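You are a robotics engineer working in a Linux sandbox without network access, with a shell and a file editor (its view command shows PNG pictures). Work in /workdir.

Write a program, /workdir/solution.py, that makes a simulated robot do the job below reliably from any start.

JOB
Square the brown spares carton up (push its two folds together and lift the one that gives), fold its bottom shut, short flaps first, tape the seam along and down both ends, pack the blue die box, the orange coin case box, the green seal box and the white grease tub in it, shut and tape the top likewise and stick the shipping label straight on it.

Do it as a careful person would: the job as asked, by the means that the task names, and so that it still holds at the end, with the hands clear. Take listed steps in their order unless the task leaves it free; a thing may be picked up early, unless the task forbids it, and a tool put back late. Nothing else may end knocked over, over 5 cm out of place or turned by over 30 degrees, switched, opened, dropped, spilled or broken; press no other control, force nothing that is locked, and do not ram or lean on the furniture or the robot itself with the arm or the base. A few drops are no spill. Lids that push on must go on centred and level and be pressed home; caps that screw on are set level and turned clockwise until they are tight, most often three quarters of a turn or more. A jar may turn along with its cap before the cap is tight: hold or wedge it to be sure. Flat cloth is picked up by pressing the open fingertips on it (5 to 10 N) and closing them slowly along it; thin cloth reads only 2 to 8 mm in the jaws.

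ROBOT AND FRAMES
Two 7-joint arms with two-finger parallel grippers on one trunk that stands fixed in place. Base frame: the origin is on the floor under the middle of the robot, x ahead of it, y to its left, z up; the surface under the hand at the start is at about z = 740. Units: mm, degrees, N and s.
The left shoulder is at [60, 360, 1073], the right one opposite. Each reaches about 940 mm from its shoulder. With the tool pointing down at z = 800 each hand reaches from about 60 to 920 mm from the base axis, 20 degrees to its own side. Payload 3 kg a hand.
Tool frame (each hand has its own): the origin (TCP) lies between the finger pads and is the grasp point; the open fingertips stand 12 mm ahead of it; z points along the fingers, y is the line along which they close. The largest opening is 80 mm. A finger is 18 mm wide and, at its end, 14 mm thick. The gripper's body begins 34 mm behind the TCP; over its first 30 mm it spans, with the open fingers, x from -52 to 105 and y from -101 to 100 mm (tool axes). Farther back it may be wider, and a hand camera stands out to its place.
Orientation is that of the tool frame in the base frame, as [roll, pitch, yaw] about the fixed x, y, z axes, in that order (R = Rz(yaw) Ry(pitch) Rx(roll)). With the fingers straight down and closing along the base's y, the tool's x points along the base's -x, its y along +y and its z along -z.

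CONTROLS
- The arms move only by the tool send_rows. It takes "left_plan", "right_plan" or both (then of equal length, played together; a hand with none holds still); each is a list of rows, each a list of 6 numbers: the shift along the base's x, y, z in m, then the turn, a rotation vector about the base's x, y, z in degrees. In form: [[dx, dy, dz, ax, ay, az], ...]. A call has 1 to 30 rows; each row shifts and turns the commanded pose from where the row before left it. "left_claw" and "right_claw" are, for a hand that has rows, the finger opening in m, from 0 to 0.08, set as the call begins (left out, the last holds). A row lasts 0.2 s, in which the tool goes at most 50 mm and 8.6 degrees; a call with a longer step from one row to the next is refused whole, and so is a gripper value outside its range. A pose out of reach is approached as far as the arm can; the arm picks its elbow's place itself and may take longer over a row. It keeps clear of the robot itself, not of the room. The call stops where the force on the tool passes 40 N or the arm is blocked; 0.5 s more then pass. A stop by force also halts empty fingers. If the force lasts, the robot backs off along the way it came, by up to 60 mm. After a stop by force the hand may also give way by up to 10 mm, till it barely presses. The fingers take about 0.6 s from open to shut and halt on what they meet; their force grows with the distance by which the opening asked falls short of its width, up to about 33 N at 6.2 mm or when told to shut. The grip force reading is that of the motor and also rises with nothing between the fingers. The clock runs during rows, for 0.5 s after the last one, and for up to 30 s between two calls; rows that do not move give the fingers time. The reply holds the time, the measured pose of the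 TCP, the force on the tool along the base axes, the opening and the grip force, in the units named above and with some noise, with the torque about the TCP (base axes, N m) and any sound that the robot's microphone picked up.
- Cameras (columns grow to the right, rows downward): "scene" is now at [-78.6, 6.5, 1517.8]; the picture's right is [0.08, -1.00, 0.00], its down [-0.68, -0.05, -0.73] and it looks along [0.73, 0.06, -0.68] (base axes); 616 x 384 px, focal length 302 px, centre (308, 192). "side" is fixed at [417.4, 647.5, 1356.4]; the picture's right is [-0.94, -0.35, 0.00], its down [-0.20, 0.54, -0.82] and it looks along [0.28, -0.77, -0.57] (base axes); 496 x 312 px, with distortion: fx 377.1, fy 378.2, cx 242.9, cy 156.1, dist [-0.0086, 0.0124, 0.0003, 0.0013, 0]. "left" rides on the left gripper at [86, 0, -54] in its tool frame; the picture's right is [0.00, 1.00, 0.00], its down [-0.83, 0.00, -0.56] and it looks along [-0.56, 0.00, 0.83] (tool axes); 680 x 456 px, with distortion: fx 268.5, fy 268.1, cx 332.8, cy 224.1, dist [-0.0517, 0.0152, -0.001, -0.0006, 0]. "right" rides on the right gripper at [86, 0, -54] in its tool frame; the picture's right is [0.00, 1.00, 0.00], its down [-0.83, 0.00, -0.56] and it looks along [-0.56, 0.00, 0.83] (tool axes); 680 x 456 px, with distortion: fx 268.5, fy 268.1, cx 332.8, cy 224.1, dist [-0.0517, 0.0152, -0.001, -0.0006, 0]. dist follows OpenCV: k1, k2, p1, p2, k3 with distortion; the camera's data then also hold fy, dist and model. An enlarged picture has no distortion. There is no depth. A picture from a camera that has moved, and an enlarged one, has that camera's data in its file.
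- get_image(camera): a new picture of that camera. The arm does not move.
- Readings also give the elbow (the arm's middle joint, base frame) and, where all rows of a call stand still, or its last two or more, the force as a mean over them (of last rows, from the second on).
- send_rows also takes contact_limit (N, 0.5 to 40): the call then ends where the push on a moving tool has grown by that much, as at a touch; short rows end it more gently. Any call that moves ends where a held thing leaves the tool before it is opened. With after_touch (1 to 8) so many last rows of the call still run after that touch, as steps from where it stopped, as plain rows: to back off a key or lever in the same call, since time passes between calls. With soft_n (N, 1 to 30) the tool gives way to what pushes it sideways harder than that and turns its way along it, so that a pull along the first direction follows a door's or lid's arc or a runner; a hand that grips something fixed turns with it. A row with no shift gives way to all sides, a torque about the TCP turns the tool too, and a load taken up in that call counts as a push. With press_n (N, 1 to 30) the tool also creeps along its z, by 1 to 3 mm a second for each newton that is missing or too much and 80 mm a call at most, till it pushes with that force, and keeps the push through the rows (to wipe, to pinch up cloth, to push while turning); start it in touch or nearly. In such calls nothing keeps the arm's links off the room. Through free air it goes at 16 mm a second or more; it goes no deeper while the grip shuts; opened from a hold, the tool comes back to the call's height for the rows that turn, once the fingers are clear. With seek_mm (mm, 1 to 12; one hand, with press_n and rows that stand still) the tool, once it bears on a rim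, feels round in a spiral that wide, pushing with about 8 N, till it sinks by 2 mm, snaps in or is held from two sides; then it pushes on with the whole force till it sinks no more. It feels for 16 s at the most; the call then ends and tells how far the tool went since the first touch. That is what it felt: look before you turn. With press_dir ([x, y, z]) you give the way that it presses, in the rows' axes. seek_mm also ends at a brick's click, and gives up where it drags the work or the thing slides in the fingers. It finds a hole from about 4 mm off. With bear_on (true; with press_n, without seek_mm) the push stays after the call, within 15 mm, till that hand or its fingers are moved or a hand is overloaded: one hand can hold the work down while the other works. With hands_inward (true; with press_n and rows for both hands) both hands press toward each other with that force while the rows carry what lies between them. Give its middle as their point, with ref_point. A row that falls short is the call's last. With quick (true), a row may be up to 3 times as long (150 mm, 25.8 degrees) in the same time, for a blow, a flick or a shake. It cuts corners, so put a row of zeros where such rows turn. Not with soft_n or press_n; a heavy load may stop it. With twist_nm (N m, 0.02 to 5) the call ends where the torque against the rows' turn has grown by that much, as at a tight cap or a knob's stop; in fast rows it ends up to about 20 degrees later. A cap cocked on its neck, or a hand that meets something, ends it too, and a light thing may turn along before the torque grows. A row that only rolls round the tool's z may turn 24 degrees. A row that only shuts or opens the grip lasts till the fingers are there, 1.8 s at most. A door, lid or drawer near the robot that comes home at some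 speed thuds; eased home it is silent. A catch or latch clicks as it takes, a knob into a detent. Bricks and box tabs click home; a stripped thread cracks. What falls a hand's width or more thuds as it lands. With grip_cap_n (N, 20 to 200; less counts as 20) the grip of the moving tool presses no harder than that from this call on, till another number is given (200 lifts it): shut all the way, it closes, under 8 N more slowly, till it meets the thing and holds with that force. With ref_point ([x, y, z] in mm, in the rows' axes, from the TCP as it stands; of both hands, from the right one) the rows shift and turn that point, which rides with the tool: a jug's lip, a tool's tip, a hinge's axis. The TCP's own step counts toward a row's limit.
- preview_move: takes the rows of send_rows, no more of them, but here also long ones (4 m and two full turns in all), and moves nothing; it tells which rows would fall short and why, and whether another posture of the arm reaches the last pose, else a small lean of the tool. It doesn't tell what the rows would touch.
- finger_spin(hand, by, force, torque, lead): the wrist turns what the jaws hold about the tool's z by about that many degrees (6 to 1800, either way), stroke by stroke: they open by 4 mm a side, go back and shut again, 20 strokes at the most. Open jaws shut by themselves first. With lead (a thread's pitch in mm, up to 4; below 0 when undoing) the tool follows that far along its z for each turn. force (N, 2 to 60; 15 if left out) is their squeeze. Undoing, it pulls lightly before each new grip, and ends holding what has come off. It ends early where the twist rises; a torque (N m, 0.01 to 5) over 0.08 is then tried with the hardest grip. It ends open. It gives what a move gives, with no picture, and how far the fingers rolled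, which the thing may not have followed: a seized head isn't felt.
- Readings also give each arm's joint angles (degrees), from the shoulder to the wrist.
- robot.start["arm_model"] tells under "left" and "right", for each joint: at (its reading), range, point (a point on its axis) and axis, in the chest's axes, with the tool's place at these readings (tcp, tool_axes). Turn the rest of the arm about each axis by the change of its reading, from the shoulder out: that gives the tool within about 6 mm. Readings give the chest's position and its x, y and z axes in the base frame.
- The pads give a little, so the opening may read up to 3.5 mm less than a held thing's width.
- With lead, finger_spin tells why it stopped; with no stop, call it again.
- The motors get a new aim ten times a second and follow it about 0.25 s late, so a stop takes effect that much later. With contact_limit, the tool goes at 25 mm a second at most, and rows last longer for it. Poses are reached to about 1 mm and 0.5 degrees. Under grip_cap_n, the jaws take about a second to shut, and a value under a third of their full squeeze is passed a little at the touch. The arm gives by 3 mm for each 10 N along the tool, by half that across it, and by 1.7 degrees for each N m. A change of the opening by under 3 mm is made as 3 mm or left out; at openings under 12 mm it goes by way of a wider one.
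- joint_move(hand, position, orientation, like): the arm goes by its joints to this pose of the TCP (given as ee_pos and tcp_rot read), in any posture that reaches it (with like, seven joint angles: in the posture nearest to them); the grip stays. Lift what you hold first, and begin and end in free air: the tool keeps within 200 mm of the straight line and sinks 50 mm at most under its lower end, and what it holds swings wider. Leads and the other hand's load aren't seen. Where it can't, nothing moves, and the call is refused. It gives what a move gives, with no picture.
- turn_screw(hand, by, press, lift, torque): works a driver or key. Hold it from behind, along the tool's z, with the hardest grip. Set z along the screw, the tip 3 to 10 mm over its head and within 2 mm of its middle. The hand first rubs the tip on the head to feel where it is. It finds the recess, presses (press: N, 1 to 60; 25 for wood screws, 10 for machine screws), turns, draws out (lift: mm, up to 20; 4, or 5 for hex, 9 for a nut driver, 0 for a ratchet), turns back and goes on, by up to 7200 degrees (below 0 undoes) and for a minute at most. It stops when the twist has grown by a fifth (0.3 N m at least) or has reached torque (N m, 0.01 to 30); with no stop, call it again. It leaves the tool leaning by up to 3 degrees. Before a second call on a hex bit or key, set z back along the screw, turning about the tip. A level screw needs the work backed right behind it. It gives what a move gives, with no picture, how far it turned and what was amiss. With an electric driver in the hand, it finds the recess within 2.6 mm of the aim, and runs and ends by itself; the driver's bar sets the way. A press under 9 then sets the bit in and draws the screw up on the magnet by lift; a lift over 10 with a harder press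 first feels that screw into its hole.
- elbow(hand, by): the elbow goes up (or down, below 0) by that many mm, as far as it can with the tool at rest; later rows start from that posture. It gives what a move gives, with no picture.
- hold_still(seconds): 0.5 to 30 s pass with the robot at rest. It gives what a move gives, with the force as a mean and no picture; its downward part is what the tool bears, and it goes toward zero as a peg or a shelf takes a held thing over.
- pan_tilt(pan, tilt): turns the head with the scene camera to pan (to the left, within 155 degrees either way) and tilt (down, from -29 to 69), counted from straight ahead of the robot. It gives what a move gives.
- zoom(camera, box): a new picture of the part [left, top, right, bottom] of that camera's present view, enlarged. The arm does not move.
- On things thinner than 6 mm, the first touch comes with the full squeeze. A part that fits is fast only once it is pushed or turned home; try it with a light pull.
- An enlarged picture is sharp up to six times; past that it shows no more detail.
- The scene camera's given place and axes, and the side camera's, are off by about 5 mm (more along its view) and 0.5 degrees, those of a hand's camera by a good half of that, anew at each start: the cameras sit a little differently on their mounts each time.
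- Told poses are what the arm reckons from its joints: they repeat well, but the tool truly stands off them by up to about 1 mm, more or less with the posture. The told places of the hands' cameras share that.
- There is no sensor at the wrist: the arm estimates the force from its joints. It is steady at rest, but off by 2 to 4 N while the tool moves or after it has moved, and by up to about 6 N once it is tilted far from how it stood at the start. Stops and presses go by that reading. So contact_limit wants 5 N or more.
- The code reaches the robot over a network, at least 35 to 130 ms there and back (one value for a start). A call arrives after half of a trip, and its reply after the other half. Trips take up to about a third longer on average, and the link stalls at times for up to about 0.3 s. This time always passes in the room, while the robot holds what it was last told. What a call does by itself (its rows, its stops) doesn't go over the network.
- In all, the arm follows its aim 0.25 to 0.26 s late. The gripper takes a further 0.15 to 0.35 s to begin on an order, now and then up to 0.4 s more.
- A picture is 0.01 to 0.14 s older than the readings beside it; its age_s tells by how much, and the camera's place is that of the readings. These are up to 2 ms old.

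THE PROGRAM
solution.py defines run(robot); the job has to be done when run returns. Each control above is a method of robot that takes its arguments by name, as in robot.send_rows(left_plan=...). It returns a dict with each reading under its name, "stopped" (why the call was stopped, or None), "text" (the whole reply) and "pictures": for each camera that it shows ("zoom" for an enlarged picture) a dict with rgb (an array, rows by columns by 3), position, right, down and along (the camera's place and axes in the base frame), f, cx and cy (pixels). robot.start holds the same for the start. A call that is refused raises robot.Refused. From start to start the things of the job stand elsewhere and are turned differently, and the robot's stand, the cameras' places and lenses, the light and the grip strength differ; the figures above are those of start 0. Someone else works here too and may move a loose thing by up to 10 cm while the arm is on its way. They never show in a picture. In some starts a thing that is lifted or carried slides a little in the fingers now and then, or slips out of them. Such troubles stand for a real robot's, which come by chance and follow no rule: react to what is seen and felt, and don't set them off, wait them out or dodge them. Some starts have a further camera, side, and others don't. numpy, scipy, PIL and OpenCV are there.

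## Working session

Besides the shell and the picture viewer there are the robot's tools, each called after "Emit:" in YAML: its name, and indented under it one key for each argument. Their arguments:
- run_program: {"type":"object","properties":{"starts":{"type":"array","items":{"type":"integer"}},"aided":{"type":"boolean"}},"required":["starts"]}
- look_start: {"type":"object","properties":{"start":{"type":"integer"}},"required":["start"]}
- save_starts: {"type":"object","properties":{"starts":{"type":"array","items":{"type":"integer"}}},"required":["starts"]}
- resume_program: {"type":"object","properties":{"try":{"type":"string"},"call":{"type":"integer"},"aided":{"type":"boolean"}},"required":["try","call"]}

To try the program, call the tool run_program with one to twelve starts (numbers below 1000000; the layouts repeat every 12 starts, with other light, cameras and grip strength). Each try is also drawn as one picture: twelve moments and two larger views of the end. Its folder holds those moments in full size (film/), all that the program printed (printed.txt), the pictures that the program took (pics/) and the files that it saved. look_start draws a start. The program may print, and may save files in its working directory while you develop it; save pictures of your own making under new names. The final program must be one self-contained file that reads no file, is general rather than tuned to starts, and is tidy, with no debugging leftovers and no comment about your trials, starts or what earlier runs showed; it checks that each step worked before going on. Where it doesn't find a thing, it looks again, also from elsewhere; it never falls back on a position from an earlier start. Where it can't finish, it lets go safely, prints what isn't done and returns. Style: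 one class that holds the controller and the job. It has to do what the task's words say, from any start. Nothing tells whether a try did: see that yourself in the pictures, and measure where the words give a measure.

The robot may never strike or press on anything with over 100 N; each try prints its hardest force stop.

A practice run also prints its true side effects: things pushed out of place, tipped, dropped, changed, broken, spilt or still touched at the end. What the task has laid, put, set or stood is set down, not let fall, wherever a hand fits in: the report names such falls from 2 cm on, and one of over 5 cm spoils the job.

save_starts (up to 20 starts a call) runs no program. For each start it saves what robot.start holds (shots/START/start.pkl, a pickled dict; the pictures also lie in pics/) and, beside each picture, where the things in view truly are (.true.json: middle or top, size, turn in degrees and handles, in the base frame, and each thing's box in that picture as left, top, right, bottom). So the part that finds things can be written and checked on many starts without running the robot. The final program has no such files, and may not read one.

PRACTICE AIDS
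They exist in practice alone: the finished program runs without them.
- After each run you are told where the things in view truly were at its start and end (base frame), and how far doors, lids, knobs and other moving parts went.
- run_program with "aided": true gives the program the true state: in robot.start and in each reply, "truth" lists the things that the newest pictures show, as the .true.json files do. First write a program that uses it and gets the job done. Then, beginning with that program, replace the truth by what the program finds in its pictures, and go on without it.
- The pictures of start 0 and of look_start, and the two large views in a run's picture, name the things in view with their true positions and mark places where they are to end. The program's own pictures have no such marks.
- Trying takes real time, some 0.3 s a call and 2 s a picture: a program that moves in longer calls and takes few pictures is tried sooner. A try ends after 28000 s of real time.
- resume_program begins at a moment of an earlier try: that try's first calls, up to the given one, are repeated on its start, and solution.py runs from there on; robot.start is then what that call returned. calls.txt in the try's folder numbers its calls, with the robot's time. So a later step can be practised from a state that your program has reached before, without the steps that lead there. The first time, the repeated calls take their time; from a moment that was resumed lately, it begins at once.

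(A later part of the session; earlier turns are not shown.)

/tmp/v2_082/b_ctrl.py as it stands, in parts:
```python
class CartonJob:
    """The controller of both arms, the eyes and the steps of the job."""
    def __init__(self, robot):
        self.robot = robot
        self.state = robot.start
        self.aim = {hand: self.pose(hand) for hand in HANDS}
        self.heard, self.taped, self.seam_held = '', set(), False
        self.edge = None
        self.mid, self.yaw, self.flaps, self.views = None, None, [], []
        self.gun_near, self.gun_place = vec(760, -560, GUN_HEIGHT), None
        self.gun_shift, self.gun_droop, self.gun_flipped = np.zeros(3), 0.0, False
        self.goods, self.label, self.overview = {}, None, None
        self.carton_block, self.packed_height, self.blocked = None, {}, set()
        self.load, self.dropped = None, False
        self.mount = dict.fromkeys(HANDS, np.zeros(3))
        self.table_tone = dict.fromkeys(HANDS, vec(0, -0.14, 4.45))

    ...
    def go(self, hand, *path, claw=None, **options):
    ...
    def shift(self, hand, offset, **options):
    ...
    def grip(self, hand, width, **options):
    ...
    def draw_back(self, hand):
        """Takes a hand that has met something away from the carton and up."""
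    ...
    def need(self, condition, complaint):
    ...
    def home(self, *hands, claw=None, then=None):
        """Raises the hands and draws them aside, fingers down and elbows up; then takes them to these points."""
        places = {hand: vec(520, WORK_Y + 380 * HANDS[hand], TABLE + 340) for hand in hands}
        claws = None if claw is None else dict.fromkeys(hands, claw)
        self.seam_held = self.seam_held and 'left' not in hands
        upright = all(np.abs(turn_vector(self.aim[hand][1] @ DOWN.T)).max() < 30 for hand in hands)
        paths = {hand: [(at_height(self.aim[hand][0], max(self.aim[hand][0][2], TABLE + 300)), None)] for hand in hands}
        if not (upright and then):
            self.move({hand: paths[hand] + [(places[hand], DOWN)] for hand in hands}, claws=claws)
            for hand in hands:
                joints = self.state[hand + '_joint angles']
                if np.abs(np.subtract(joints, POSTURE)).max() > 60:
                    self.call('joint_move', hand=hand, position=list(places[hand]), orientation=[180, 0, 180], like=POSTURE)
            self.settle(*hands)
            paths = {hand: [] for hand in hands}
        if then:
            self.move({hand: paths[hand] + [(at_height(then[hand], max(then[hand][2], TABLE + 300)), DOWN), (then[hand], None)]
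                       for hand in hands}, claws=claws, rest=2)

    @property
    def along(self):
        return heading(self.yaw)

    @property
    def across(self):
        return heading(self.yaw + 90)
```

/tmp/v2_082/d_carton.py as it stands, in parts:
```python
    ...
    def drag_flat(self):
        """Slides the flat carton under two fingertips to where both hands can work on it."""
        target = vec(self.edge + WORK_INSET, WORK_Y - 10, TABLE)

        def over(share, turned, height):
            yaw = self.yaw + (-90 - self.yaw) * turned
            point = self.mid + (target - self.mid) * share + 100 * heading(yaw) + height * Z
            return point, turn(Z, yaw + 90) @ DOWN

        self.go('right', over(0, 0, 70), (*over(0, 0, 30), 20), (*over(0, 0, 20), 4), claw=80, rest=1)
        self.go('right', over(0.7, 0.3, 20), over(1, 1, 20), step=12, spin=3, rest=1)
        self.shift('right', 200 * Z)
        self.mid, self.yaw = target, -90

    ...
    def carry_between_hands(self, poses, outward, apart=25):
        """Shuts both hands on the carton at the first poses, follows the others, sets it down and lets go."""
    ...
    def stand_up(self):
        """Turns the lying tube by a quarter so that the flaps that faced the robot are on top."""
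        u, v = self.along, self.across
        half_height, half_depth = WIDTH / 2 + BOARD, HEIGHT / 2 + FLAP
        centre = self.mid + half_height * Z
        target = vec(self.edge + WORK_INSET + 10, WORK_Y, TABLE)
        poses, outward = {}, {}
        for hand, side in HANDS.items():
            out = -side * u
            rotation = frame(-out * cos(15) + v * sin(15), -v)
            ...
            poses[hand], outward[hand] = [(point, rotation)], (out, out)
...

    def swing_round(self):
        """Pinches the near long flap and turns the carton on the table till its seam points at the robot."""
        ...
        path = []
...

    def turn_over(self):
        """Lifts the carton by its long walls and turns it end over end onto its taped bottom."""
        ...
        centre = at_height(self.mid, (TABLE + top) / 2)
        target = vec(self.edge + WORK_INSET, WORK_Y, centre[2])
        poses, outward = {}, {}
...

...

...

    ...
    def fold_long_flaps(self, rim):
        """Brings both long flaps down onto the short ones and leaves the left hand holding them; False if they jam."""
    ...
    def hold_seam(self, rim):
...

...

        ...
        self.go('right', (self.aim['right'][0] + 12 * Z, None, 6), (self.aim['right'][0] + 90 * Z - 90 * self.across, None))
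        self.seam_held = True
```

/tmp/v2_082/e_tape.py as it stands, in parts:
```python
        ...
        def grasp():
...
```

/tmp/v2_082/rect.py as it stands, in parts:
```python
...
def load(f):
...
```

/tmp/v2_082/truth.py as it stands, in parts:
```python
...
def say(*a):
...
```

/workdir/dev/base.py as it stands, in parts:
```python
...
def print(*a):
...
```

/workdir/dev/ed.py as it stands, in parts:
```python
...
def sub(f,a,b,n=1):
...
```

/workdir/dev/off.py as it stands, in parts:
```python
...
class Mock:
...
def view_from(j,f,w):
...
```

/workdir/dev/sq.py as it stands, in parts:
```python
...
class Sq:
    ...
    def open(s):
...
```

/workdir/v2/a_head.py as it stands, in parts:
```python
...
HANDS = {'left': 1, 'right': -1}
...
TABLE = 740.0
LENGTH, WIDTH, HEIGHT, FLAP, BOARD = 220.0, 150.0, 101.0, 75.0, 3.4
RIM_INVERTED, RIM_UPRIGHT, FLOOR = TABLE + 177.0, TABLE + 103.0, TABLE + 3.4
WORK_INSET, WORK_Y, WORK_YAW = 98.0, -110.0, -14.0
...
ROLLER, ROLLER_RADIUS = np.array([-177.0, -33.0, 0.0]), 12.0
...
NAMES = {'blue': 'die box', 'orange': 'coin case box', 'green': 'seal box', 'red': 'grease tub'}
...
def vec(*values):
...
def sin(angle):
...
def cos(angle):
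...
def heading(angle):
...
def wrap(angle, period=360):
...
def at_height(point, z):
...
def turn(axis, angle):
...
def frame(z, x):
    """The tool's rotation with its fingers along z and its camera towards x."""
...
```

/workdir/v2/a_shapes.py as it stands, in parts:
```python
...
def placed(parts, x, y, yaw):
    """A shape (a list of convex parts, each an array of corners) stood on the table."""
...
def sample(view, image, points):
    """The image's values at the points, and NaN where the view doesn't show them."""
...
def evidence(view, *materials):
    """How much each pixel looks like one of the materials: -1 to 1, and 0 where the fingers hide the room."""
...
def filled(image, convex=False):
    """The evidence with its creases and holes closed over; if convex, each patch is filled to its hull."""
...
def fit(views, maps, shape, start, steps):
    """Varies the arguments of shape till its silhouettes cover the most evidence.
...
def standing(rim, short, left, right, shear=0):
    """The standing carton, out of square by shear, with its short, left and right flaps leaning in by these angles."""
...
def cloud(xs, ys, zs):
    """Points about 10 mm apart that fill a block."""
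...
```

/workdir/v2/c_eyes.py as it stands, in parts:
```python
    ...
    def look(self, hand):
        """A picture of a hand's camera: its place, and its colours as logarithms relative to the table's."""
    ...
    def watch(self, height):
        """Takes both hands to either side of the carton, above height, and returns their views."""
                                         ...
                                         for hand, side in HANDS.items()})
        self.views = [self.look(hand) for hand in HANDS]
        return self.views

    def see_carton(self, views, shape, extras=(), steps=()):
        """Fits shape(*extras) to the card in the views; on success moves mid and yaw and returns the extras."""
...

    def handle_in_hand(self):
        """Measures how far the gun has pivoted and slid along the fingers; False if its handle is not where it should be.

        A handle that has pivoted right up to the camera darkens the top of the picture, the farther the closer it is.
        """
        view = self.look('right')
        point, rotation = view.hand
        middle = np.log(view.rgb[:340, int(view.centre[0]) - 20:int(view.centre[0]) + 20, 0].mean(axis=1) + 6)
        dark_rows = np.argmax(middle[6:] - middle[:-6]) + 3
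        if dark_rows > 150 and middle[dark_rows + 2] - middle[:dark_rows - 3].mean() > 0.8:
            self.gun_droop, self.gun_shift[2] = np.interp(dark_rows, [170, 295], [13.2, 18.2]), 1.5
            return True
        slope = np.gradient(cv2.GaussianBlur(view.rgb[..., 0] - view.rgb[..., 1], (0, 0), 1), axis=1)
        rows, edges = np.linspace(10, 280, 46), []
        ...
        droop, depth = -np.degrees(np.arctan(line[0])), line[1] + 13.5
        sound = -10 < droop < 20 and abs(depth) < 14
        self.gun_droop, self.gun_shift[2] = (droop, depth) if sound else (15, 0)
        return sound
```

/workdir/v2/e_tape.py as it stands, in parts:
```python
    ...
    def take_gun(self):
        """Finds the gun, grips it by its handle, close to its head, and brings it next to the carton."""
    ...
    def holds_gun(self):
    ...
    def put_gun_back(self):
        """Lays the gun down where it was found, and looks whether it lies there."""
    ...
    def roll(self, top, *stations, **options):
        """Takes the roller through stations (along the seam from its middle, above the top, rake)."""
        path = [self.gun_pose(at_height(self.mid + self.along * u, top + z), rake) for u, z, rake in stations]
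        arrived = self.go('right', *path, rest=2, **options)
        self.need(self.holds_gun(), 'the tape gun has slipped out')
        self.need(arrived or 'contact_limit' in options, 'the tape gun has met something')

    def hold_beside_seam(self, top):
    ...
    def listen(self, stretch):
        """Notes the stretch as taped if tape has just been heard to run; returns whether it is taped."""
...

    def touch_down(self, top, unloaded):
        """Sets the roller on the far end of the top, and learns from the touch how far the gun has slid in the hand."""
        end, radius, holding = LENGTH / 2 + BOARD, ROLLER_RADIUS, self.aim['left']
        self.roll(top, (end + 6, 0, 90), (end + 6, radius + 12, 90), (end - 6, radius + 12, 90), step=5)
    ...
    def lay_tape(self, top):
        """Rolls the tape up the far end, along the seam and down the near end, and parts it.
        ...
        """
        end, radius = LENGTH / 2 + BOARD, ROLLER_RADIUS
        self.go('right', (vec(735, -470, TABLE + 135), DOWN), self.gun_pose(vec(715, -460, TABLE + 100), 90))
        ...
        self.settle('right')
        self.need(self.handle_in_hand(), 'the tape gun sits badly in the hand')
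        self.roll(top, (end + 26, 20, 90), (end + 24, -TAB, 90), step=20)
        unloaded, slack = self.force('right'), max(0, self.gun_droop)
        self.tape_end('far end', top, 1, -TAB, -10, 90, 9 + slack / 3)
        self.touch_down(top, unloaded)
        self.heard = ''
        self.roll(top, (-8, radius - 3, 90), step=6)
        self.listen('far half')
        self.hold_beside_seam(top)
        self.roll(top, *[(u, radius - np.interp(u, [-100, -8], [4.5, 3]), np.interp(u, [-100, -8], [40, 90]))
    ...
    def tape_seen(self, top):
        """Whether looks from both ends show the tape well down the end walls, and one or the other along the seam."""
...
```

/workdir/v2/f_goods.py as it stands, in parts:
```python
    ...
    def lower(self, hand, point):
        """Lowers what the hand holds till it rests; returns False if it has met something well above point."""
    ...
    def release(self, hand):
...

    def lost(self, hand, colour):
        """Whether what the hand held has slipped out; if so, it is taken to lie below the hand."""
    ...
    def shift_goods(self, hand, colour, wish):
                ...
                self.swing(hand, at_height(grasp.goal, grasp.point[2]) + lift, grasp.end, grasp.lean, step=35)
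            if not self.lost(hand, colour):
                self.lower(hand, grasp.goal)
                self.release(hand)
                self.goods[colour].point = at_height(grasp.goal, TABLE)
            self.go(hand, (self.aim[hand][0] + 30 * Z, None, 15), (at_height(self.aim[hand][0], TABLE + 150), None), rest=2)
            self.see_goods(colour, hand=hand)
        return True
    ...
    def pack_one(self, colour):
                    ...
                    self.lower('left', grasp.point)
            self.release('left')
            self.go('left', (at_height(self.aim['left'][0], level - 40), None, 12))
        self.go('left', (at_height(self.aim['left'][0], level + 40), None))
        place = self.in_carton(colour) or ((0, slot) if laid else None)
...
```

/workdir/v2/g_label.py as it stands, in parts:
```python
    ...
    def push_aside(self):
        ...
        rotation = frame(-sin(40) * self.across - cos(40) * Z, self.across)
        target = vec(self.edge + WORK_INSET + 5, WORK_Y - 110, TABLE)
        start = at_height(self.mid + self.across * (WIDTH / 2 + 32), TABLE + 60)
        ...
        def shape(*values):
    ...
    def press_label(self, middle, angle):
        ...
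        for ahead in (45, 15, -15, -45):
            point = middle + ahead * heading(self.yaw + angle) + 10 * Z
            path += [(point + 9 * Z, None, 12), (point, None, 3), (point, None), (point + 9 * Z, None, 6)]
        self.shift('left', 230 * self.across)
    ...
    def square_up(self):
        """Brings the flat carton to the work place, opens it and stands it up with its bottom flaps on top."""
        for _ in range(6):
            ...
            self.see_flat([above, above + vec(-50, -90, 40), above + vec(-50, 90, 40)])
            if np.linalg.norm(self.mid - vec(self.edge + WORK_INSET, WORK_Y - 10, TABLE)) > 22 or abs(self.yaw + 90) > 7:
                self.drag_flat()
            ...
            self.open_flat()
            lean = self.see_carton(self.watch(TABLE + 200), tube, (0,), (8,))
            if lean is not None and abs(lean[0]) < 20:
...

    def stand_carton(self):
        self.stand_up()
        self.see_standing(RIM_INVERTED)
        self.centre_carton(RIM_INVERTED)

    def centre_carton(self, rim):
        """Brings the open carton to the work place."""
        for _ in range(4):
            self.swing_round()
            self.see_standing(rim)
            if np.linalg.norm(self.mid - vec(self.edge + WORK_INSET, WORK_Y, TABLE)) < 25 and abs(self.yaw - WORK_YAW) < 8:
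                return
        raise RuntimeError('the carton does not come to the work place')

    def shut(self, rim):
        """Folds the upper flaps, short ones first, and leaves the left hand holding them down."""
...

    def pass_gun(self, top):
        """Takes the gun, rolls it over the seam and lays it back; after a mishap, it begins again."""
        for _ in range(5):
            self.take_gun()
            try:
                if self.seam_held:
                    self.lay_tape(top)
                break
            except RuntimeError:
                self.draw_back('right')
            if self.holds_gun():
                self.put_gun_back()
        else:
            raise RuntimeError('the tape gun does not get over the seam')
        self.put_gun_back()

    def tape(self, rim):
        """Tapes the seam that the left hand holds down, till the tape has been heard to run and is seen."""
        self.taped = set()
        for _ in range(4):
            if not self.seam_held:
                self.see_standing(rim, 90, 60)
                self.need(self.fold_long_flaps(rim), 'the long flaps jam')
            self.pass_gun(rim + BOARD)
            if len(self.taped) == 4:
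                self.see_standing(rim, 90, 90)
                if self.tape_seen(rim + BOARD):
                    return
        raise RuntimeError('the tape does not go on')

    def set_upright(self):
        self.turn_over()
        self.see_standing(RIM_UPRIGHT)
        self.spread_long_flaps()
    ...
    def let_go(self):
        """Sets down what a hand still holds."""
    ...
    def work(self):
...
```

```bash
cd /workdir; grep -n "self.views\|seam_held" v2/[a-g]_*.py | cut -c1-150; cat > /tmp/e.py <<'E'
exec(open('/workdir/dev/ed.py').read())
sub('b_ctrl.py',"self.heard, self.taped, self.seam_held = '', set(), False","self.heard, self.taped, self.seam_hold = '', set(), None")
sub('b_ctrl.py',"self.mid, self.yaw, self.flaps, self.views = None, None, [], []","self.mid, self.yaw, self.flaps = None, None, []")
sub('b_ctrl.py',"self.seam_held = self.seam_held and 'left' not in hands","self.seam_hold = None if 'left' in hands else self.seam_hold")
sub('c_eyes.py',"""        self.views = [self.look(hand) for hand in HANDS]
        return self.views
""","""        return [self.look(hand) for hand in HANDS]
""")
between('c_eyes.py',"    def see_carton(","    def handle_in_hand(",'''    def see_carton(self, height, shape, extras=(), steps=()):
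        """Fits shape(*extras) to the card that is seen from above height; moves mid and yaw and returns the extras.

        Without a good fit it looks again from higher up, and then takes the best fair one; None if there is none.
        """
        offsets = (0, 0, 0), (0, 70, 25), (0, -70, -25), (70, 0, -25), (-70, 0, 25), (0, 0, 60), (0, 0, -60)
        best, best_grade = None, 0.68
        for lift, offset in itertools.product((0, 70), offsets):
            if offset == offsets[0]:
                views = self.watch(height + lift)
                maps = [filled(evidence(view, 'card', 'tape')) * view.open for view in views]
            start = *(vec(*self.mid[:2], self.yaw) + offset), *extras
            values, grade = fit(views, maps, lambda x, y, yaw, *more: placed(shape(*more), x, y, yaw), start, (12, 12, 5, *steps))
            if grade > best_grade:
                best, best_grade = values, grade
            if grade > 0.8:
                break
        self.last = best_grade
        if best is None:
            return None
        self.mid, self.yaw = vec(*best[:2], TABLE), self.yaw + wrap(best[2] - self.yaw, 180)
        return list(best[3:])

    def see_standing(self, rim, short=0, long=0):
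        """Measures the standing carton and the angles of its long flaps; its flaps must be about as given."""
        height = rim + FLAP * cos(short if abs(long) > 45 else 0)
        if long == 90:
            angles = self.see_carton(height, lambda: standing(rim, 90, 90, 90))
        else:
            angles = self.see_carton(height, lambda *angles: standing(rim, short, *angles), (long, long, 0), (8, 8, 6))
        self.need(angles is not None, 'the carton does not stand as it should')
        self.flaps = angles[:2]
        self.carton_block = 0, (LENGTH + 8, WIDTH + 8, rim - TABLE + FLAP * cos(short))

''')
sub('c_eyes.py','''        A handle that has pivoted right up to the camera darkens the top of the picture, the farther the closer it is.
        """
        view = self.look('right')
        point, rotation = view.hand
        middle = np.log(view.rgb[:340, int(view.centre[0]) - 20:int(view.centre[0]) + 20, 0].mean(axis=1) + 6)
''','''        A handle that has pivoted right up to the camera darkens the top of the picture, the farther the closer it is.
        One that has slid lengthwise hides the roll, which should show just beyond its end.
        """
        view = self.look('right')
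        point, rotation = view.hand
        band = slice(int(view.centre[0]) - 16, int(view.centre[0]) + 16)
        red, blue = (np.median(tone[:, band], axis=1) for tone in (view.red, view.blue))
        by_its_head = self.gun_flipped or np.sum(blue[370:] < np.median(blue[300:340]) - 0.35) > 5
        middle = np.log(view.rgb[:340, band, 0].mean(axis=1) + 6)
''')
sub('c_eyes.py',"""[13.2, 18.2]), 1.5
            return True""","""[13.2, 18.2]), 1.5
            return by_its_head""")
sub('c_eyes.py',"sound = -10 < droop < 20 and abs(depth) < 14","sound = np.percentile(red[10:200], 15) > 0.2 and -10 < droop < 20 and abs(depth) < 14")
sub('c_eyes.py',"        return sound\n","        return sound and by_its_head\n\n")
sub('d_carton.py',"self.seam_held = True","self.seam_hold = self.aim['left']")
sub('d_carton.py',"""    def turn_over(self):""",'''    def slide_back(self, rim):
        """Slides the carton, with its flaps folded in, back to the work place between the fingertips of both hands."""
        poses, outward = {}, {}
        for hand, side in HANDS.items():
            out = side * self.across
            pose = at_height(self.mid + out * (WIDTH / 2 + 14), rim - 43), frame(-sin(40) * out - cos(40) * Z, out)
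            poses[hand], outward[hand] = [pose, *self.way_to_work_place(*pose)], (out, side * heading(WORK_YAW + 90))
        self.carry_between_hands(poses, outward)
        self.mid, self.yaw = self.work_place, WORK_YAW

    def turn_over(self):''')
between('d_carton.py',"    def swing_round(","    def slide_back(",'''    def at_work_place(self):
        return np.linalg.norm(self.mid - self.work_place) < 25 and abs(self.yaw - WORK_YAW) < 8

    def way_to_work_place(self, point, rotation):
        """The poses of a hand that holds the standing carton in this pose and takes it to the work place."""
        path = []
        for share in np.linspace(0, 1, 7)[1:]:
            swing = turn(Z, (WORK_YAW - self.yaw) * share)
            path.append((self.mid + (self.work_place - self.mid) * share + swing @ (point - self.mid), swing @ rotation))
        return path

    def swing_round(self):
        """Pinches the near long flap and turns the carton on the table till its seam points at the robot."""
        rotation = frame(-Z, self.along)
        pinch = at_height(self.mid - self.across * (WIDTH + BOARD) / 2, RIM_INVERTED + FLAP - 14)
        self.go('right', (pinch + 70 * Z, rotation), (pinch, None, 15), claw=50)
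        self.grip('right', 0, grip_cap_n=200)
        self.go('right', *self.way_to_work_place(pinch, rotation), step=14, spin=6, rest=1)
        self.grip('right', 40)
        self.shift('right', 70 * Z)
        self.mid, self.yaw = self.work_place, WORK_YAW

''')
sub('b_ctrl.py',"""    @property
    def along(self):""","""    @property
    def work_place(self):
        return vec(self.edge + WORK_INSET, WORK_Y, TABLE)

    @property
    def along(self):""")
sub('d_carton.py',"target = vec(self.edge + WORK_INSET, WORK_Y - 10, TABLE)","target = self.work_place - 10 * Y")
sub('d_carton.py',"target = vec(self.edge + WORK_INSET + 10, WORK_Y, TABLE)","target = self.work_place + 10 * X")
sub('d_carton.py',"target = vec(self.edge + WORK_INSET, WORK_Y, centre[2])","target = at_height(self.work_place, centre[2])")
sub('g_label.py',"target = vec(self.edge + WORK_INSET + 5, WORK_Y - 110, TABLE)","target = self.work_place + vec(5, -110, 0)")
sub('g_label.py',"self.mid - vec(self.edge + WORK_INSET, WORK_Y - 10, TABLE))","self.mid - self.work_place + 10 * Y)")
sub('g_label.py',"self.see_carton(self.watch(TABLE + 200), tube","self.see_carton(TABLE + 200, tube")
between('g_label.py',"    def stand_carton(","    def shut(",'''    def stand_carton(self):
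        """Stands the carton up with its bottom flaps on top, and brings it to the work place."""
        self.stand_up()
        self.see_standing(RIM_INVERTED)
        for _ in range(4):
            self.swing_round()
            self.see_standing(RIM_INVERTED)
            if self.at_work_place():
                return
        raise RuntimeError('the carton does not come to the work place')

''')
sub('g_label.py',"Brings the flat carton to the work place, opens it and stands it up with its bottom flaps on top.","Brings the flat carton to the work place and opens it.")
between('g_label.py',"    def pass_gun(","    def set_upright(",'''    def pass_gun(self, top):
        """Takes the gun, rolls it over the seam and lays it back; a mishap before it has come to the carton is made good."""
        for _ in range(6):
            self.take_gun()
            try:
                if self.seam_hold:
                    self.lay_tape(top)
            except RuntimeError:
                self.draw_back('right')
            if self.holds_gun():
                self.put_gun_back()
                if not self.seam_hold:
                    return
        raise RuntimeError('the tape gun does not get over the seam')

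    def tape(self, rim):
        """Tapes the seam till the tape has been heard to run and is seen; before a further pass, the flaps are folded anew."""
        self.taped = set()
        for _ in range(5):
            if not self.seam_hold:
                self.see_standing(rim, 90, 60)
                if not self.at_work_place():
                    self.slide_back(rim)
                    self.see_standing(rim, 90, 60)
                self.need(self.fold_long_flaps(rim), 'the long flaps jam')
            self.pass_gun(rim + BOARD)
            if len(self.taped) == 4:
                self.see_standing(rim, 90, 90)
                if self.tape_seen(rim + BOARD):
                    return
        raise RuntimeError('the tape does not go on')

''')
sub('e_tape.py',"""        self.need(arrived or 'contact_limit' in options, 'the tape gun has met something')
""","""        self.need(arrived != ('contact_limit' in options), 'the roller does not meet the carton where it should')
""")
sub('e_tape.py','''(along the seam from its middle, above the top, rake)."""''','''(along the seam from its middle, above the top, rake).

        With a contact limit it has to be stopped on the way, and without one it has to get through.
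        """''')
sub('e_tape.py',"def touch_down(self, top, unloaded):","def touch_down(self, top, unloaded, holding):")
sub('e_tape.py',"end, radius, holding = LENGTH / 2 + BOARD, ROLLER_RADIUS, self.aim['left']","end, radius = LENGTH / 2 + BOARD, ROLLER_RADIUS")
sub('e_tape.py',"""'the tape gun sits badly in the hand')
""","""'the tape gun sits badly in the hand')
        holding, self.seam_hold = self.seam_hold, None
        self.go('left', holding, step=3)
""")
sub('e_tape.py',"self.touch_down(top, unloaded)","self.touch_down(top, unloaded, holding)")
sub('e_tape.py',"""        self.listen('far half')
""","""        self.need('rip' in self.heard, 'no tape comes off the gun')
        self.listen('far half')
""")
sub('g_label.py',"""            point = middle + ahead * heading(self.yaw + angle) + 10 * Z
            path += [(point + 9 * Z, None, 12), (point, None, 3), (point, None), (point + 9 * Z, None, 6)]""","""            point = middle + ahead * heading(self.yaw + angle) + 7 * Z
            path += [(point + 12 * Z, None, 12), (point, None, 3), (point, None), (point, None), (point + 12 * Z, None, 6)]""")
sub('f_goods.py',"""    def lost(self, hand, colour):""",'''    def leave(self, hand, colour, height):
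        """Lets go of one of the goods and raises the hand to height. A tub that clings to a pad is set down and wiped off."""
        place, rotation = self.pose(hand)
        self.release(hand)
        for _ in range(3):
            self.go(hand, (at_height(place, height), None, 13), rest=2)
            if not self.goods[colour].round:
                return
            view = self.look(hand)
            between = cloud((-12, 12), (-12, 12), (-16, -16)) @ rotation.T + view.hand[0]
            if np.mean(sample(view, evidence(view, colour), between) > 0) < 0.5:
                return
            self.go(hand, (place + 16 * Z, None, 13), *[(place - 9 * Z + aside * rotation[:, 1], None, 2) for aside in (0, 6, -6, 0)])
        raise RuntimeError(f'the {NAMES[colour]} clings to the fingers')

    def lost(self, hand, colour):''')
sub('f_goods.py',"""            if not self.lost(hand, colour):
                self.lower(hand, grasp.goal)
                self.release(hand)
                self.goods[colour].point = at_height(grasp.goal, TABLE)
            self.go(hand, (self.aim[hand][0] + 30 * Z, None, 15), (at_height(self.aim[hand][0], TABLE + 150), None), rest=2)
""","""            if self.lost(hand, colour):
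                self.go(hand, (self.aim[hand][0] + 30 * Z, None, 15), (at_height(self.aim[hand][0], TABLE + 150), None), rest=2)
            else:
                self.lower(hand, grasp.goal)
                self.leave(hand, colour, TABLE + 150)
                self.goods[colour].point = at_height(grasp.goal, TABLE)
""")
sub('f_goods.py',"""            self.release('left')
            self.go('left', (at_height(self.aim['left'][0], level - 40), None, 12))
""","""            self.leave('left', colour, level - 40)
""")
E
python3 /tmp/e.py; grep -n "seam_held\|centre_carton\|= self.see_standing" v2/[a-g]_*.py v2/truth.py dev/dry.py; v2/final; python3 dev/dry.py 2>&1 | tail -5; grep -A3 FAIL /tmp/mc1.txt | cut -c1-250 | head -30
```

```text
v2/b_ctrl.py:10:        self.heard, self.taped, self.seam_held = '', set(), False
v2/b_ctrl.py:12:        self.mid, self.yaw, self.flaps, self.views = None, None, [], []
v2/b_ctrl.py:144:        self.seam_held = self.seam_held and 'left' not in hands
v2/c_eyes.py:139:        self.views = [self.look(hand) for hand in HANDS]
v2/c_eyes.py:140:        return self.views
v2/d_carton.py:218:        self.seam_held = True
v2/g_label.py:160:                if self.seam_held:
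v2/g_label.py:175:            if not self.seam_held:
 1771 11978 95677 ../solution.py
    r.w=22; step(); print(name,r.n)
            ~~~~^^
  File "<string>", line 1744, in <lambda>
  File "<string>", line 1730, in tape
RuntimeError: the tape does not go on
23 10s l:g0 l:o0 l:b0 FAIL neither hand can take the grease tub [(754, -200, -113), (841, 159, -64), (735, 41, -54), (609, 57, -71), (668, 123, 95), (891, 64, 117)]{'red': array([891.,  64.])}
24 5s l:g0 l:r0 l:o0 r:slide-b(-28,0) l:b45 ok
25 0s l:b45 l:o0 l:g0 l:r0 ok
26 6s l:r0 l:o0 l:b30 l:slide-g(-28,-28) l:g30 ok
--
32 7s l:o0 l:b0 r:r30 l:r0 FAIL neither hand can take the seal box [(701, -209, -101), (854, 169, -56), (732, 3, 15), (703, 110, -163), (896, 48, -72), (858, -73, 155)]{'green': array([896.,  48.])}
33 10s l:g0 l:o0 l:b15 l:slide-r(30,28) l:r45 ok
34 1s l:o0 l:g30 r:r30 l:r0 l:slide-b(0,15) l:b0 ok
35 1s l:b0 l:o30 l:g0 l:r0 ok
--
52 6s l:b0 l:r30 l:o30 FAIL neither hand can take the seal box [(746, -209, -94), (835, 127, -57), (609, 70, -32), (758, -46, 98), (899, 3, -67), (767, 42, -118)]{'green': array([899.,   3.])}
53 0s l:g30 l:o0 l:r0 l:b30 ok
54 0s l:b0 l:o0 l:r0 l:g0 ok
55 5s l:b0 l:g0 l:o0 l:slide-r(-15,-28) l:r30 ok
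--
77 1s l:r0 l:o0 l:slide-b(0,15) l:b0 FAIL neither hand can take the seal box [(763, -212, -107), (855, 57, -94), (835, 175, 37), (630, 20, 133), (862, -56, -57), (647, 174, -152)]{'green': array([862., -56.])}
78 0s l:g0 l:o0 l:r0 l:b0 ok
79 1s l:r0 l:g0 l:o0 l:slide-b(0,0) l:b0 ok
80 0s l:o0 l:b30 l:r0 l:g30 ok
--
132 1s l:o0 l:b0 l:r30 FAIL neither hand can take the seal box [(699, -177, -82), (887, 214, -80), (756, 246, 169), (654, 264, 34), (884, -117, 93), (834, 38, 2)]{'green': array([ 884., -117.])}
133 1s l:r45 l:b30 l:o0 l:slide-g(0,28) l:g0 ok
134 0s l:r15 l:g0 l:b0 l:o0 ok
135 0s l:o0 l:b0 l:r30 l:g0 ok
--
258 1s l:o15 l:g0 l:r0 FAIL neither hand can take the die box [(720, -167, -82), (841, 128, -62), (890, 37, -124), (707, 165, 22), (592, 38, -156), (747, 32, -106)]{'blue': array([890.,  37.])}
259 0s l:o0 l:b0 l:r0 l:slide-g(0,0) l:g0 ok
260 0s l:g0 l:r45 l:b15 l:o0 ok
261 0s l:b0 l:o0 l:r0 l:g15 ok
```

```bash
cd /workdir; cat dev/dry.py | cut -c1-220
```

```text
exec(open('/workdir/dev/off.py').read())
class Dry(Mock):
    class Refused(Exception): pass
    def __init__(s,k):
        super().__init__(k); s.st=dict(s.start,text='heard: rip',stopped=None); s.t=0; s.n=0
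    def send_rows(s,**k):
        s.n+=1
        for h in HANDS:
            p=vec(*s.st[h+'_ee_pos']); R=Rotation.from_euler('xyz',s.st[h+'_tcp_rot'],degrees=True)
            rows=k.get(h+'_plan',[]); assert len(rows)<=30
            for r in rows:
                assert np.isfinite(r).all() and np.linalg.norm(r[:3])<.0501 and np.linalg.norm(r[3:])<8.6,r
                p=p+vec(*r[:3])*1000; R=Rotation.from_rotvec(r[3:],degrees=True)*R
            s.st[h+'_ee_pos']=p; s.st[h+'_tcp_rot']=R.as_euler('xyz',degrees=True)
            if h+'_claw' in k: s.st[h+'_grip_width']=k[h+'_claw']*1000 or s.w
        return dict(s.st)
    def joint_move(s,**k): return dict(s.st)
    def get_image(s,camera): return dict(s.st)
r=Dry(0); j=CartonJob(r); vars(j).update(pickle.load(open('/workdir/runs/054_start10/cp5.pkl','rb'))); j.taped=set(); j.overview=j.look('left')
for h in HANDS: j.settle(h)
osc=j.see_carton
def sc(views,shape,extras=(),steps=()):
    placed(shape(*extras),0,0,0); return list(extras)
j.see_carton=sc; j.see_gun=lambda *a:(vec(725,-620,GUN_HEIGHT),17); j.handle_in_hand=lambda:True; tc=j.tape_seen; j.tape_seen=lambda *a:tc(*a) or 1
def sg(c,*a,**k): return j.goods[c]
j.see_goods=sg; ic=j.in_carton; j.in_carton=lambda *a:ic(*a) or (0,0); j.label_in=lambda v:j.label; lo=j.label_on_carton; j.label_on_carton=lambda *a:lo(*a) or (j.mid+110*Z,0)
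ch=j.camera_heading; j.camera_heading=lambda h:180+wrap(bearing(j.aim[h][1][:,0])-180)
op=j.pick
def pk(h,c,plan):
    r.w=plan(j.goods[c]).width; return op(h,c,plan)
j.pick=pk
j.listen=lambda k:j.taped.add(k) or True
for name,step in j.steps()[4:]:
    r.w=22; step(); print(name,r.n)
j.let_go()
```

```bash
cd /workdir; python3 - <<'E'
s=open('dev/dry.py').read()
s=s.replace("        return dict(s.st)\n    def joint","        return dict(s.st,stopped='touch' if k.get('contact_limit')==6 else None)\n    def joint")
s=s.replace("j.taped=set();","j.taped=set(); j.seam_hold=None;").replace("j.let_go()","j.slide_back(RIM_UPRIGHT); j.let_go()")
open('dev/dry.py','w').write(s)
E
python3 dev/dry.py 2>&1 | tail -8; python3 /tmp/hh.py; python3 - <<'E'
exec(open('/workdir/dev/off.py').read())
o=pickle.load(open('/tmp/hh.pkl','rb')); print([(t[0][14:],round(t[2])) for t in o if not t[1]])
j=CartonJob(Mock(0))
def cl(f,w):
    v=view_from(j,f,w); p,R=v.hand; b=cloud((-12,12),(-12,12),(-16,-16))@R.T+p
    return round(float(np.mean(sample(v,evidence(v,'red'),b)>0)),2)
print([cl(f'/workdir/runs/088_start75/pics/{n}_left.png',w) for n,w in (('082',60),('085',80),('087',80),('069',80),('064',63))])
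r=[(cl(f,60),f) for f in glob.glob('/workdir/runs/088_start7[1-4]/pics/*_left.png')]; print(len(r),sorted(r)[-4:])
E
cat > v2/x18.py <<'E'
class Dev(Dev):
    def tape(s,rim):
        global WORK_YAW, WORK_Y
        k=int(s.robot.start['left_ee_pos'][0]*10+s.robot.start['right_ee_pos'][1]*10)%6
        if k<4 and rim==(RIM_INVERTED,RIM_UPRIGHT)[k%2]:
            d=1 if k<2 else -1; say('  TEST slide',k); s.see_standing(rim,90,60)
            WORK_YAW+=14*d; WORK_Y+=45*d; s.slide_back(rim); WORK_YAW-=14*d; WORK_Y-=45*d
        super().tape(rim)
def run(robot):
    work(robot,0,99,None,True)
E
v2/mk x18.py; python3 - <<'E'
import pickle
print([int(s['left_ee_pos'][0]*10+s['right_ee_pos'][1]*10)%6 for s in (pickle.load(open(f'/workdir/shots/{k}/start.pkl','rb')) for k in range(12))])
E
```

```text
<string>:353: UserWarning: Gimbal lock detected. Setting third angle to zero since it is not possible to uniquely determine all angles.
fold the bottom shut 12
tape the bottom 52
turn the carton upright 61
pack the goods 125
fold the top shut 137
tape the top 177
stick the label on 196
85
[('088_start70/pics/374_right.png', 15), ('088_start70/pics/420_right.png', 15)]
[0.88, 0.5, 0.5, 0.0, 0.0]
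159 [(0.25, '/workdir/runs/088_start72/pics/229_left.png'), (0.25, '/workdir/runs/088_start73/pics/263_left.png'), (0.38, '/workdir/runs/088_start71/pics/231_left.png'), (0.56, '/workdir/runs/088_start74/pics/233_left.png')]
[0, 4, 1, 4, 0, 4, 5, 3, 2, 2, 4, 1]
```

```bash
cd /workdir; sed -i 's/cloud((-12, 12), (-12, 12), (-16, -16))/cloud((-18, 12), (-20, 20), (-16, -16))/' v2/f_goods.py; python3 - <<'E'
exec(open('/workdir/dev/off.py').read())
j=CartonJob(Mock(0))
def cl(f,w):
    v=view_from(j,f,w); p,R=v.hand; b=cloud((-18,12),(-20,20),(-16,-16))@R.T+p
    return round(float(np.mean(sample(v,evidence(v,'red'),b)>0)),2)
print([cl(f'/workdir/runs/088_start75/pics/{n}_left.png',w) for n,w in (('082',60),('085',80),('087',80),('069',80),('064',63))],cl('/workdir/runs/089_start75/pics/100_left.png',70))
r=[(cl(f,60),f[14:]) for f in glob.glob('/workdir/runs/088_start7[1-4]/pics/*_left.png')]; print(len(r),sorted(r)[-4:])
E
v2/mk x18.py
```

```text
[0.65, 0.6, 0.6, 0.0, 0.0] 0.55
159 [(0.15, '088_start74/pics/015_left.png'), (0.2, '088_start71/pics/033_left.png'), (0.25, '088_start71/pics/231_left.png'), (0.3, '088_start74/pics/233_left.png')]
```

Emit:
run_program:
  starts: [81,82,83,84,85,86,87,88,89,90,91,92]
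  aided: true

```text
start 81: the program ran to its end; ended at 942 s after 389 calls; force stops 0; side effects: none; picture: runs/091_start81/film.png
truly, at the start (base frame, mm): brown spares carton middle [759.0, -205.0, 742.0], turned -120.0 degrees; blue die box middle [634.0, 34.0, 760.0], turned -90.0 degrees; brown spares carton inside top [720.0, -182.0, 818.0], turned -120.0 degrees; orange coin case box middle [723.0, 165.0, 757.0], turned 104.0 degrees; green seal box middle [621.0, 201.0, 752.0], turned 89.0 degrees; white grease tub middle [714.0, 0.0, 759.0], turned -78.0 degrees; shipping label middle [844.0, 46.0, 815.0], turned -56.0 degrees; brown spares carton back bottom flap middle [606.0, -289.0, 751.0], turned to 0.0 degrees (shut 90.0, open 0.0); brown spares carton right bottom flap middle [592.0, -322.0, 744.0], turned to -0.0 degrees (shut 90.0, open 0.0); brown spares carton back wall middle [683.0, -334.0, 751.0], turned to 178.0 degrees (shut 90.0, open 0.0); brown spares carton right wall middle [665.0, -365.0, 744.0], turned to 2.0 degrees (shut 90.0, open 0.0); brown spares carton front bottom flap middle [682.0, -160.0, 742.0], turned to 0.0 degrees (shut 90.0, open 0.0); brown spares carton left bottom flap middle [703.0, -132.0, 748.0], turned to 0.0 degrees (shut 90.0, open 0.0); brown spares carton back top flap middle [760.0, -379.0, 751.0], turned to 0.0 degrees (shut 90.0, open 0.0); brown spares carton right top flap middle [739.0, -407.0, 744.0], turned to -0.0 degrees (shut 90.0, open 0.0); brown spares carton left wall middle [776.0, -175.0, 748.0], turned to 2.0 degrees (shut 90.0, open 0.0)
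truly, at the end (base frame, mm): brown spares carton middle [618.0, -289.0, 792.0], turned 168.0 degrees; blue die box middle [624.0, -258.0, 765.0], turned -12.0 degrees; brown spares carton inside top [634.0, -213.0, 748.0], turned 168.0 degrees; orange coin case box middle [634.0, -192.0, 761.0], turned 78.0 degrees; green seal box middle [637.0, -187.0, 791.0], turned 78.0 degrees; white grease tub middle [622.0, -257.0, 804.0], turned 164.0 degrees; shipping label middle [635.0, -180.0, 845.0], turned -102.0 degrees; brown spares carton front top flap middle [626.0, -251.0, 843.0], turned to 90.2 degrees (shut 90.0, open 0.0); brown spares carton right top flap middle [559.0, -196.0, 839.0], turned to 89.9 degrees (shut 90.0, open 0.0); brown spares carton left top flap middle [703.0, -229.0, 839.0], turned to 90.1 degrees (shut 90.0, open 0.0); brown spares carton back top flap middle [636.0, -174.0, 843.0], turned to 90.2 degrees (shut 90.0, open 0.0); brown spares carton right wall middle [521.0, -190.0, 792.0], turned to 87.5 degrees (shut 90.0, open 0.0); brown spares carton front bottom flap middle [626.0, -251.0, 742.0], turned to 90.0 degrees (shut 90.0, open 0.0); red tape gun middle [801.0, -514.0, 769.0], turned 23.0 degrees; brown spares carton left wall middle [740.0, -236.0, 792.0], turned to 87.5 degrees (shut 90.0, open 0.0); brown spares carton right bottom flap middle [559.0, -196.0, 745.0], turned to 89.7 degrees (shut 90.0, open 0.0)
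truly, parts that move: brown spares carton back bottom flap turns from 90 (shut) to 0 (open) degrees: 0 at the start, 0 to 90.3 on the way, 90 at the end; brown spares carton right bottom flap turns from 90 (shut) to 0 (open) degrees: -0 at the start, -0 to 157.9 on the way, 89.7 at the end; brown spares carton back wall turns from 90 (shut) to 0 (open) degrees: 178 at the start, 46.1 to 178 on the way, 92.5 at the end; brown spares carton right wall turns from 90 (shut) to 0 (open) degrees: 2 at the start, 2 to 133.9 on the way, 87.5 at the end; brown spares carton front bottom flap turns from 90 (shut) to 0 (open) degrees: 0 at the start, 0 to 90.3 on the way, 90 at the end; brown spares carton left bottom flap turns from 90 (shut) to 0 (open) degrees: 0 at the start, 0 to 149.3 on the way, 89.7 at the end; brown spares carton back top flap turns from 90 (shut) to 0 (open) degrees: 0 at the start, -130 to 90.3 on the way, 90.2 at the end; brown spares carton right top flap turns from 90 (shut) to 0 (open) degrees: -0 at the start, -0 to 150.5 on the way, 89.9 at the end

start 82: the program ran to its end; ended at 614 s after 321 calls; force stops 0; side effects: sp carton back bottom is still touched; sp carton front bottom is still touched; picture: runs/091_start82/film.png
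truly, at the start (base frame, mm): brown spares carton middle [695.0, -227.0, 742.0], turned -97.0 degrees; blue die box middle [727.0, 30.0, 760.0], turned -90.0 degrees; brown spares carton inside top [650.0, -221.0, 818.0], turned -97.0 degrees; orange coin case box middle [689.0, 180.0, 757.0], turned -11.0 degrees; green seal box middle [884.0, 160.0, 752.0], turned -2.0 degrees; white grease tub middle [891.0, -86.0, 759.0], turned 101.0 degrees; shipping label middle [855.0, 35.0, 815.0], turned -98.0 degrees; brown spares carton back bottom flap middle [588.0, -364.0, 751.0], turned to 0.0 degrees (shut 90.0, open 0.0); brown spares carton right bottom flap middle [587.0, -400.0, 744.0], turned to -0.0 degrees (shut 90.0, open 0.0); brown spares carton front bottom flap middle [606.0, -216.0, 742.0], turned to 0.0 degrees (shut 90.0, open 0.0); brown spares carton left bottom flap middle [615.0, -181.0, 748.0], turned to 0.0 degrees (shut 90.0, open 0.0); brown spares carton back wall middle [676.0, -375.0, 751.0], turned to 178.0 degrees (shut 90.0, open 0.0); brown spares carton left wall middle [699.0, -192.0, 748.0], turned to 2.0 degrees (shut 90.0, open 0.0); brown spares carton back top flap middle [764.0, -386.0, 751.0], turned to 0.0 degrees (shut 90.0, open 0.0); brown spares carton front top flap middle [783.0, -238.0, 742.0], turned to 0.0 degrees (shut 90.0, open 0.0); brown spares carton left top flap middle [783.0, -202.0, 748.0], turned to 0.0 degrees (shut 90.0, open 0.0)
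truly, at the end (base frame, mm): brown spares carton middle [636.0, -192.0, 867.0], turned -14.0 degrees; blue die box middle [636.0, 399.0, 760.0], turned -14.0 degrees; brown spares carton inside top [655.0, -117.0, 911.0], turned -14.0 degrees; orange coin case box middle [636.0, 320.0, 757.0], turned 76.0 degrees; green seal box middle [635.0, 560.0, 752.0], turned 76.0 degrees; white grease tub middle [634.0, 467.0, 759.0], turned -95.0 degrees; shipping label middle [855.0, 35.0, 815.0], turned -98.0 degrees; brown spares carton left bottom flap middle [586.0, -102.0, 914.0], turned to 89.2 degrees (shut 90.0, open 0.0); brown spares carton left wall middle [550.0, -91.0, 866.0], turned to 87.4 degrees (shut 90.0, open 0.0); brown spares carton front bottom flap middle [645.0, -157.0, 930.0], turned to 70.1 degrees (shut 90.0, open 0.0); brown spares carton back bottom flap middle [671.0, -79.0, 930.0], turned to 70.9 degrees (shut 90.0, open 0.0); brown spares carton back wall middle [680.0, -44.0, 867.0], turned to 92.6 degrees (shut 90.0, open 0.0); brown spares carton left top flap middle [550.0, -91.0, 781.0], turned to 0.0 degrees (shut 90.0, open 0.0); brown spares carton right bottom flap middle [730.0, -134.0, 912.0], turned to 92.2 degrees (shut 90.0, open 0.0); red tape gun middle [759.0, -591.0, 769.0], turned 18.0 degrees; brown spares carton front top flap middle [637.0, -191.0, 778.0], turned to 2.0 degrees (shut 90.0, open 0.0)
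truly, parts that move: brown spares carton back bottom flap turns from 90 (shut) to 0 (open) degrees: 0 at the start, 0 to 90.3 on the way, 70.9 at the end; brown spares carton right bottom flap turns from 90 (shut) to 0 (open) degrees: -0 at the start, -0 to 157.6 on the way, 92.2 at the end; brown spares carton front bottom flap turns from 90 (shut) to 0 (open) degrees: 0 at the start, 0 to 90.3 on the way, 70.1 at the end; brown spares carton left bottom flap turns from 90 (shut) to 0 (open) degrees: 0 at the start, 0 to 152 on the way, 89.2 at the end; brown spares carton back wall turns from 90 (shut) to 0 (open) degrees: 178 at the start, 46.3 to 178 on the way, 92.6 at the end; brown spares carton left wall turns from 90 (shut) to 0 (open) degrees: 2 at the start, 2 to 133.7 on the way, 87.4 at the end; brown spares carton back top flap turns from 90 (shut) to 0 (open) degrees: 0 at the start, -1.5 to 1 on the way, -1.5 at the end; brown spares carton front top flap turns from 90 (shut) to 0 (open) degrees: 0 at the start, -0.7 to 2.8 on the way, 2 at the end

start 83: the program ran to its end; ended at 991 s after 427 calls; force stops 0; side effects: none; picture: runs/091_start83/film.png
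truly, at the start (base frame, mm): brown spares carton middle [719.0, -156.0, 742.0], turned -82.0 degrees; blue die box middle [618.0, 262.0, 760.0], turned -143.0 degrees; brown spares carton inside top [674.0, -162.0, 818.0], turned -82.0 degrees; orange coin case box middle [718.0, 218.0, 757.0], turned -74.0 degrees; green seal box middle [616.0, 46.0, 752.0], turned -59.0 degrees; white grease tub middle [720.0, 54.0, 759.0], turned 172.0 degrees; shipping label middle [867.0, 69.0, 815.0], turned -63.0 degrees; brown spares carton back bottom flap middle [651.0, -317.0, 751.0], turned to 0.0 degrees (shut 90.0, open 0.0); brown spares carton back wall middle [739.0, -305.0, 751.0], turned to 178.0 degrees (shut 90.0, open 0.0); brown spares carton front bottom flap middle [631.0, -168.0, 742.0], turned to 0.0 degrees (shut 90.0, open 0.0); brown spares carton left bottom flap middle [630.0, -133.0, 748.0], turned to 0.0 degrees (shut 90.0, open 0.0); brown spares carton back top flap middle [827.0, -293.0, 751.0], turned to 0.0 degrees (shut 90.0, open 0.0); brown spares carton left wall middle [714.0, -121.0, 748.0], turned to 2.0 degrees (shut 90.0, open 0.0); red tape gun middle [800.0, -504.0, 769.0], turned 34.0 degrees; brown spares carton front top flap middle [807.0, -144.0, 742.0], turned to 0.0 degrees (shut 90.0, open 0.0); brown spares carton left top flap middle [798.0, -110.0, 748.0], turned to 0.0 degrees (shut 90.0, open 0.0)
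truly, at the end (base frame, mm): brown spares carton middle [619.0, -289.0, 792.0], turned 167.0 degrees; blue die box middle [625.0, -259.0, 765.0], turned 168.0 degrees; brown spares carton inside top [636.0, -214.0, 748.0], turned 167.0 degrees; orange coin case box middle [637.0, -193.0, 761.0], turned -102.0 degrees; green seal box middle [639.0, -188.0, 791.0], turned -102.0 degrees; white grease tub middle [625.0, -255.0, 804.0], turned 172.0 degrees; shipping label middle [635.0, -179.0, 845.0], turned -101.0 degrees; brown spares carton front top flap middle [627.0, -251.0, 843.0], turned to 90.2 degrees (shut 90.0, open 0.0); brown spares carton right top flap middle [561.0, -196.0, 839.0], turned to 89.9 degrees (shut 90.0, open 0.0); brown spares carton left top flap middle [704.0, -230.0, 839.0], turned to 90.1 degrees (shut 90.0, open 0.0); brown spares carton back top flap middle [638.0, -175.0, 843.0], turned to 90.2 degrees (shut 90.0, open 0.0); brown spares carton right wall middle [523.0, -189.0, 792.0], turned to 87.5 degrees (shut 90.0, open 0.0); brown spares carton front bottom flap middle [627.0, -251.0, 742.0], turned to 90.0 degrees (shut 90.0, open 0.0); red tape gun middle [802.0, -502.0, 769.0], turned 34.0 degrees; brown spares carton left wall middle [742.0, -237.0, 792.0], turned to 87.5 degrees (shut 90.0, open 0.0)
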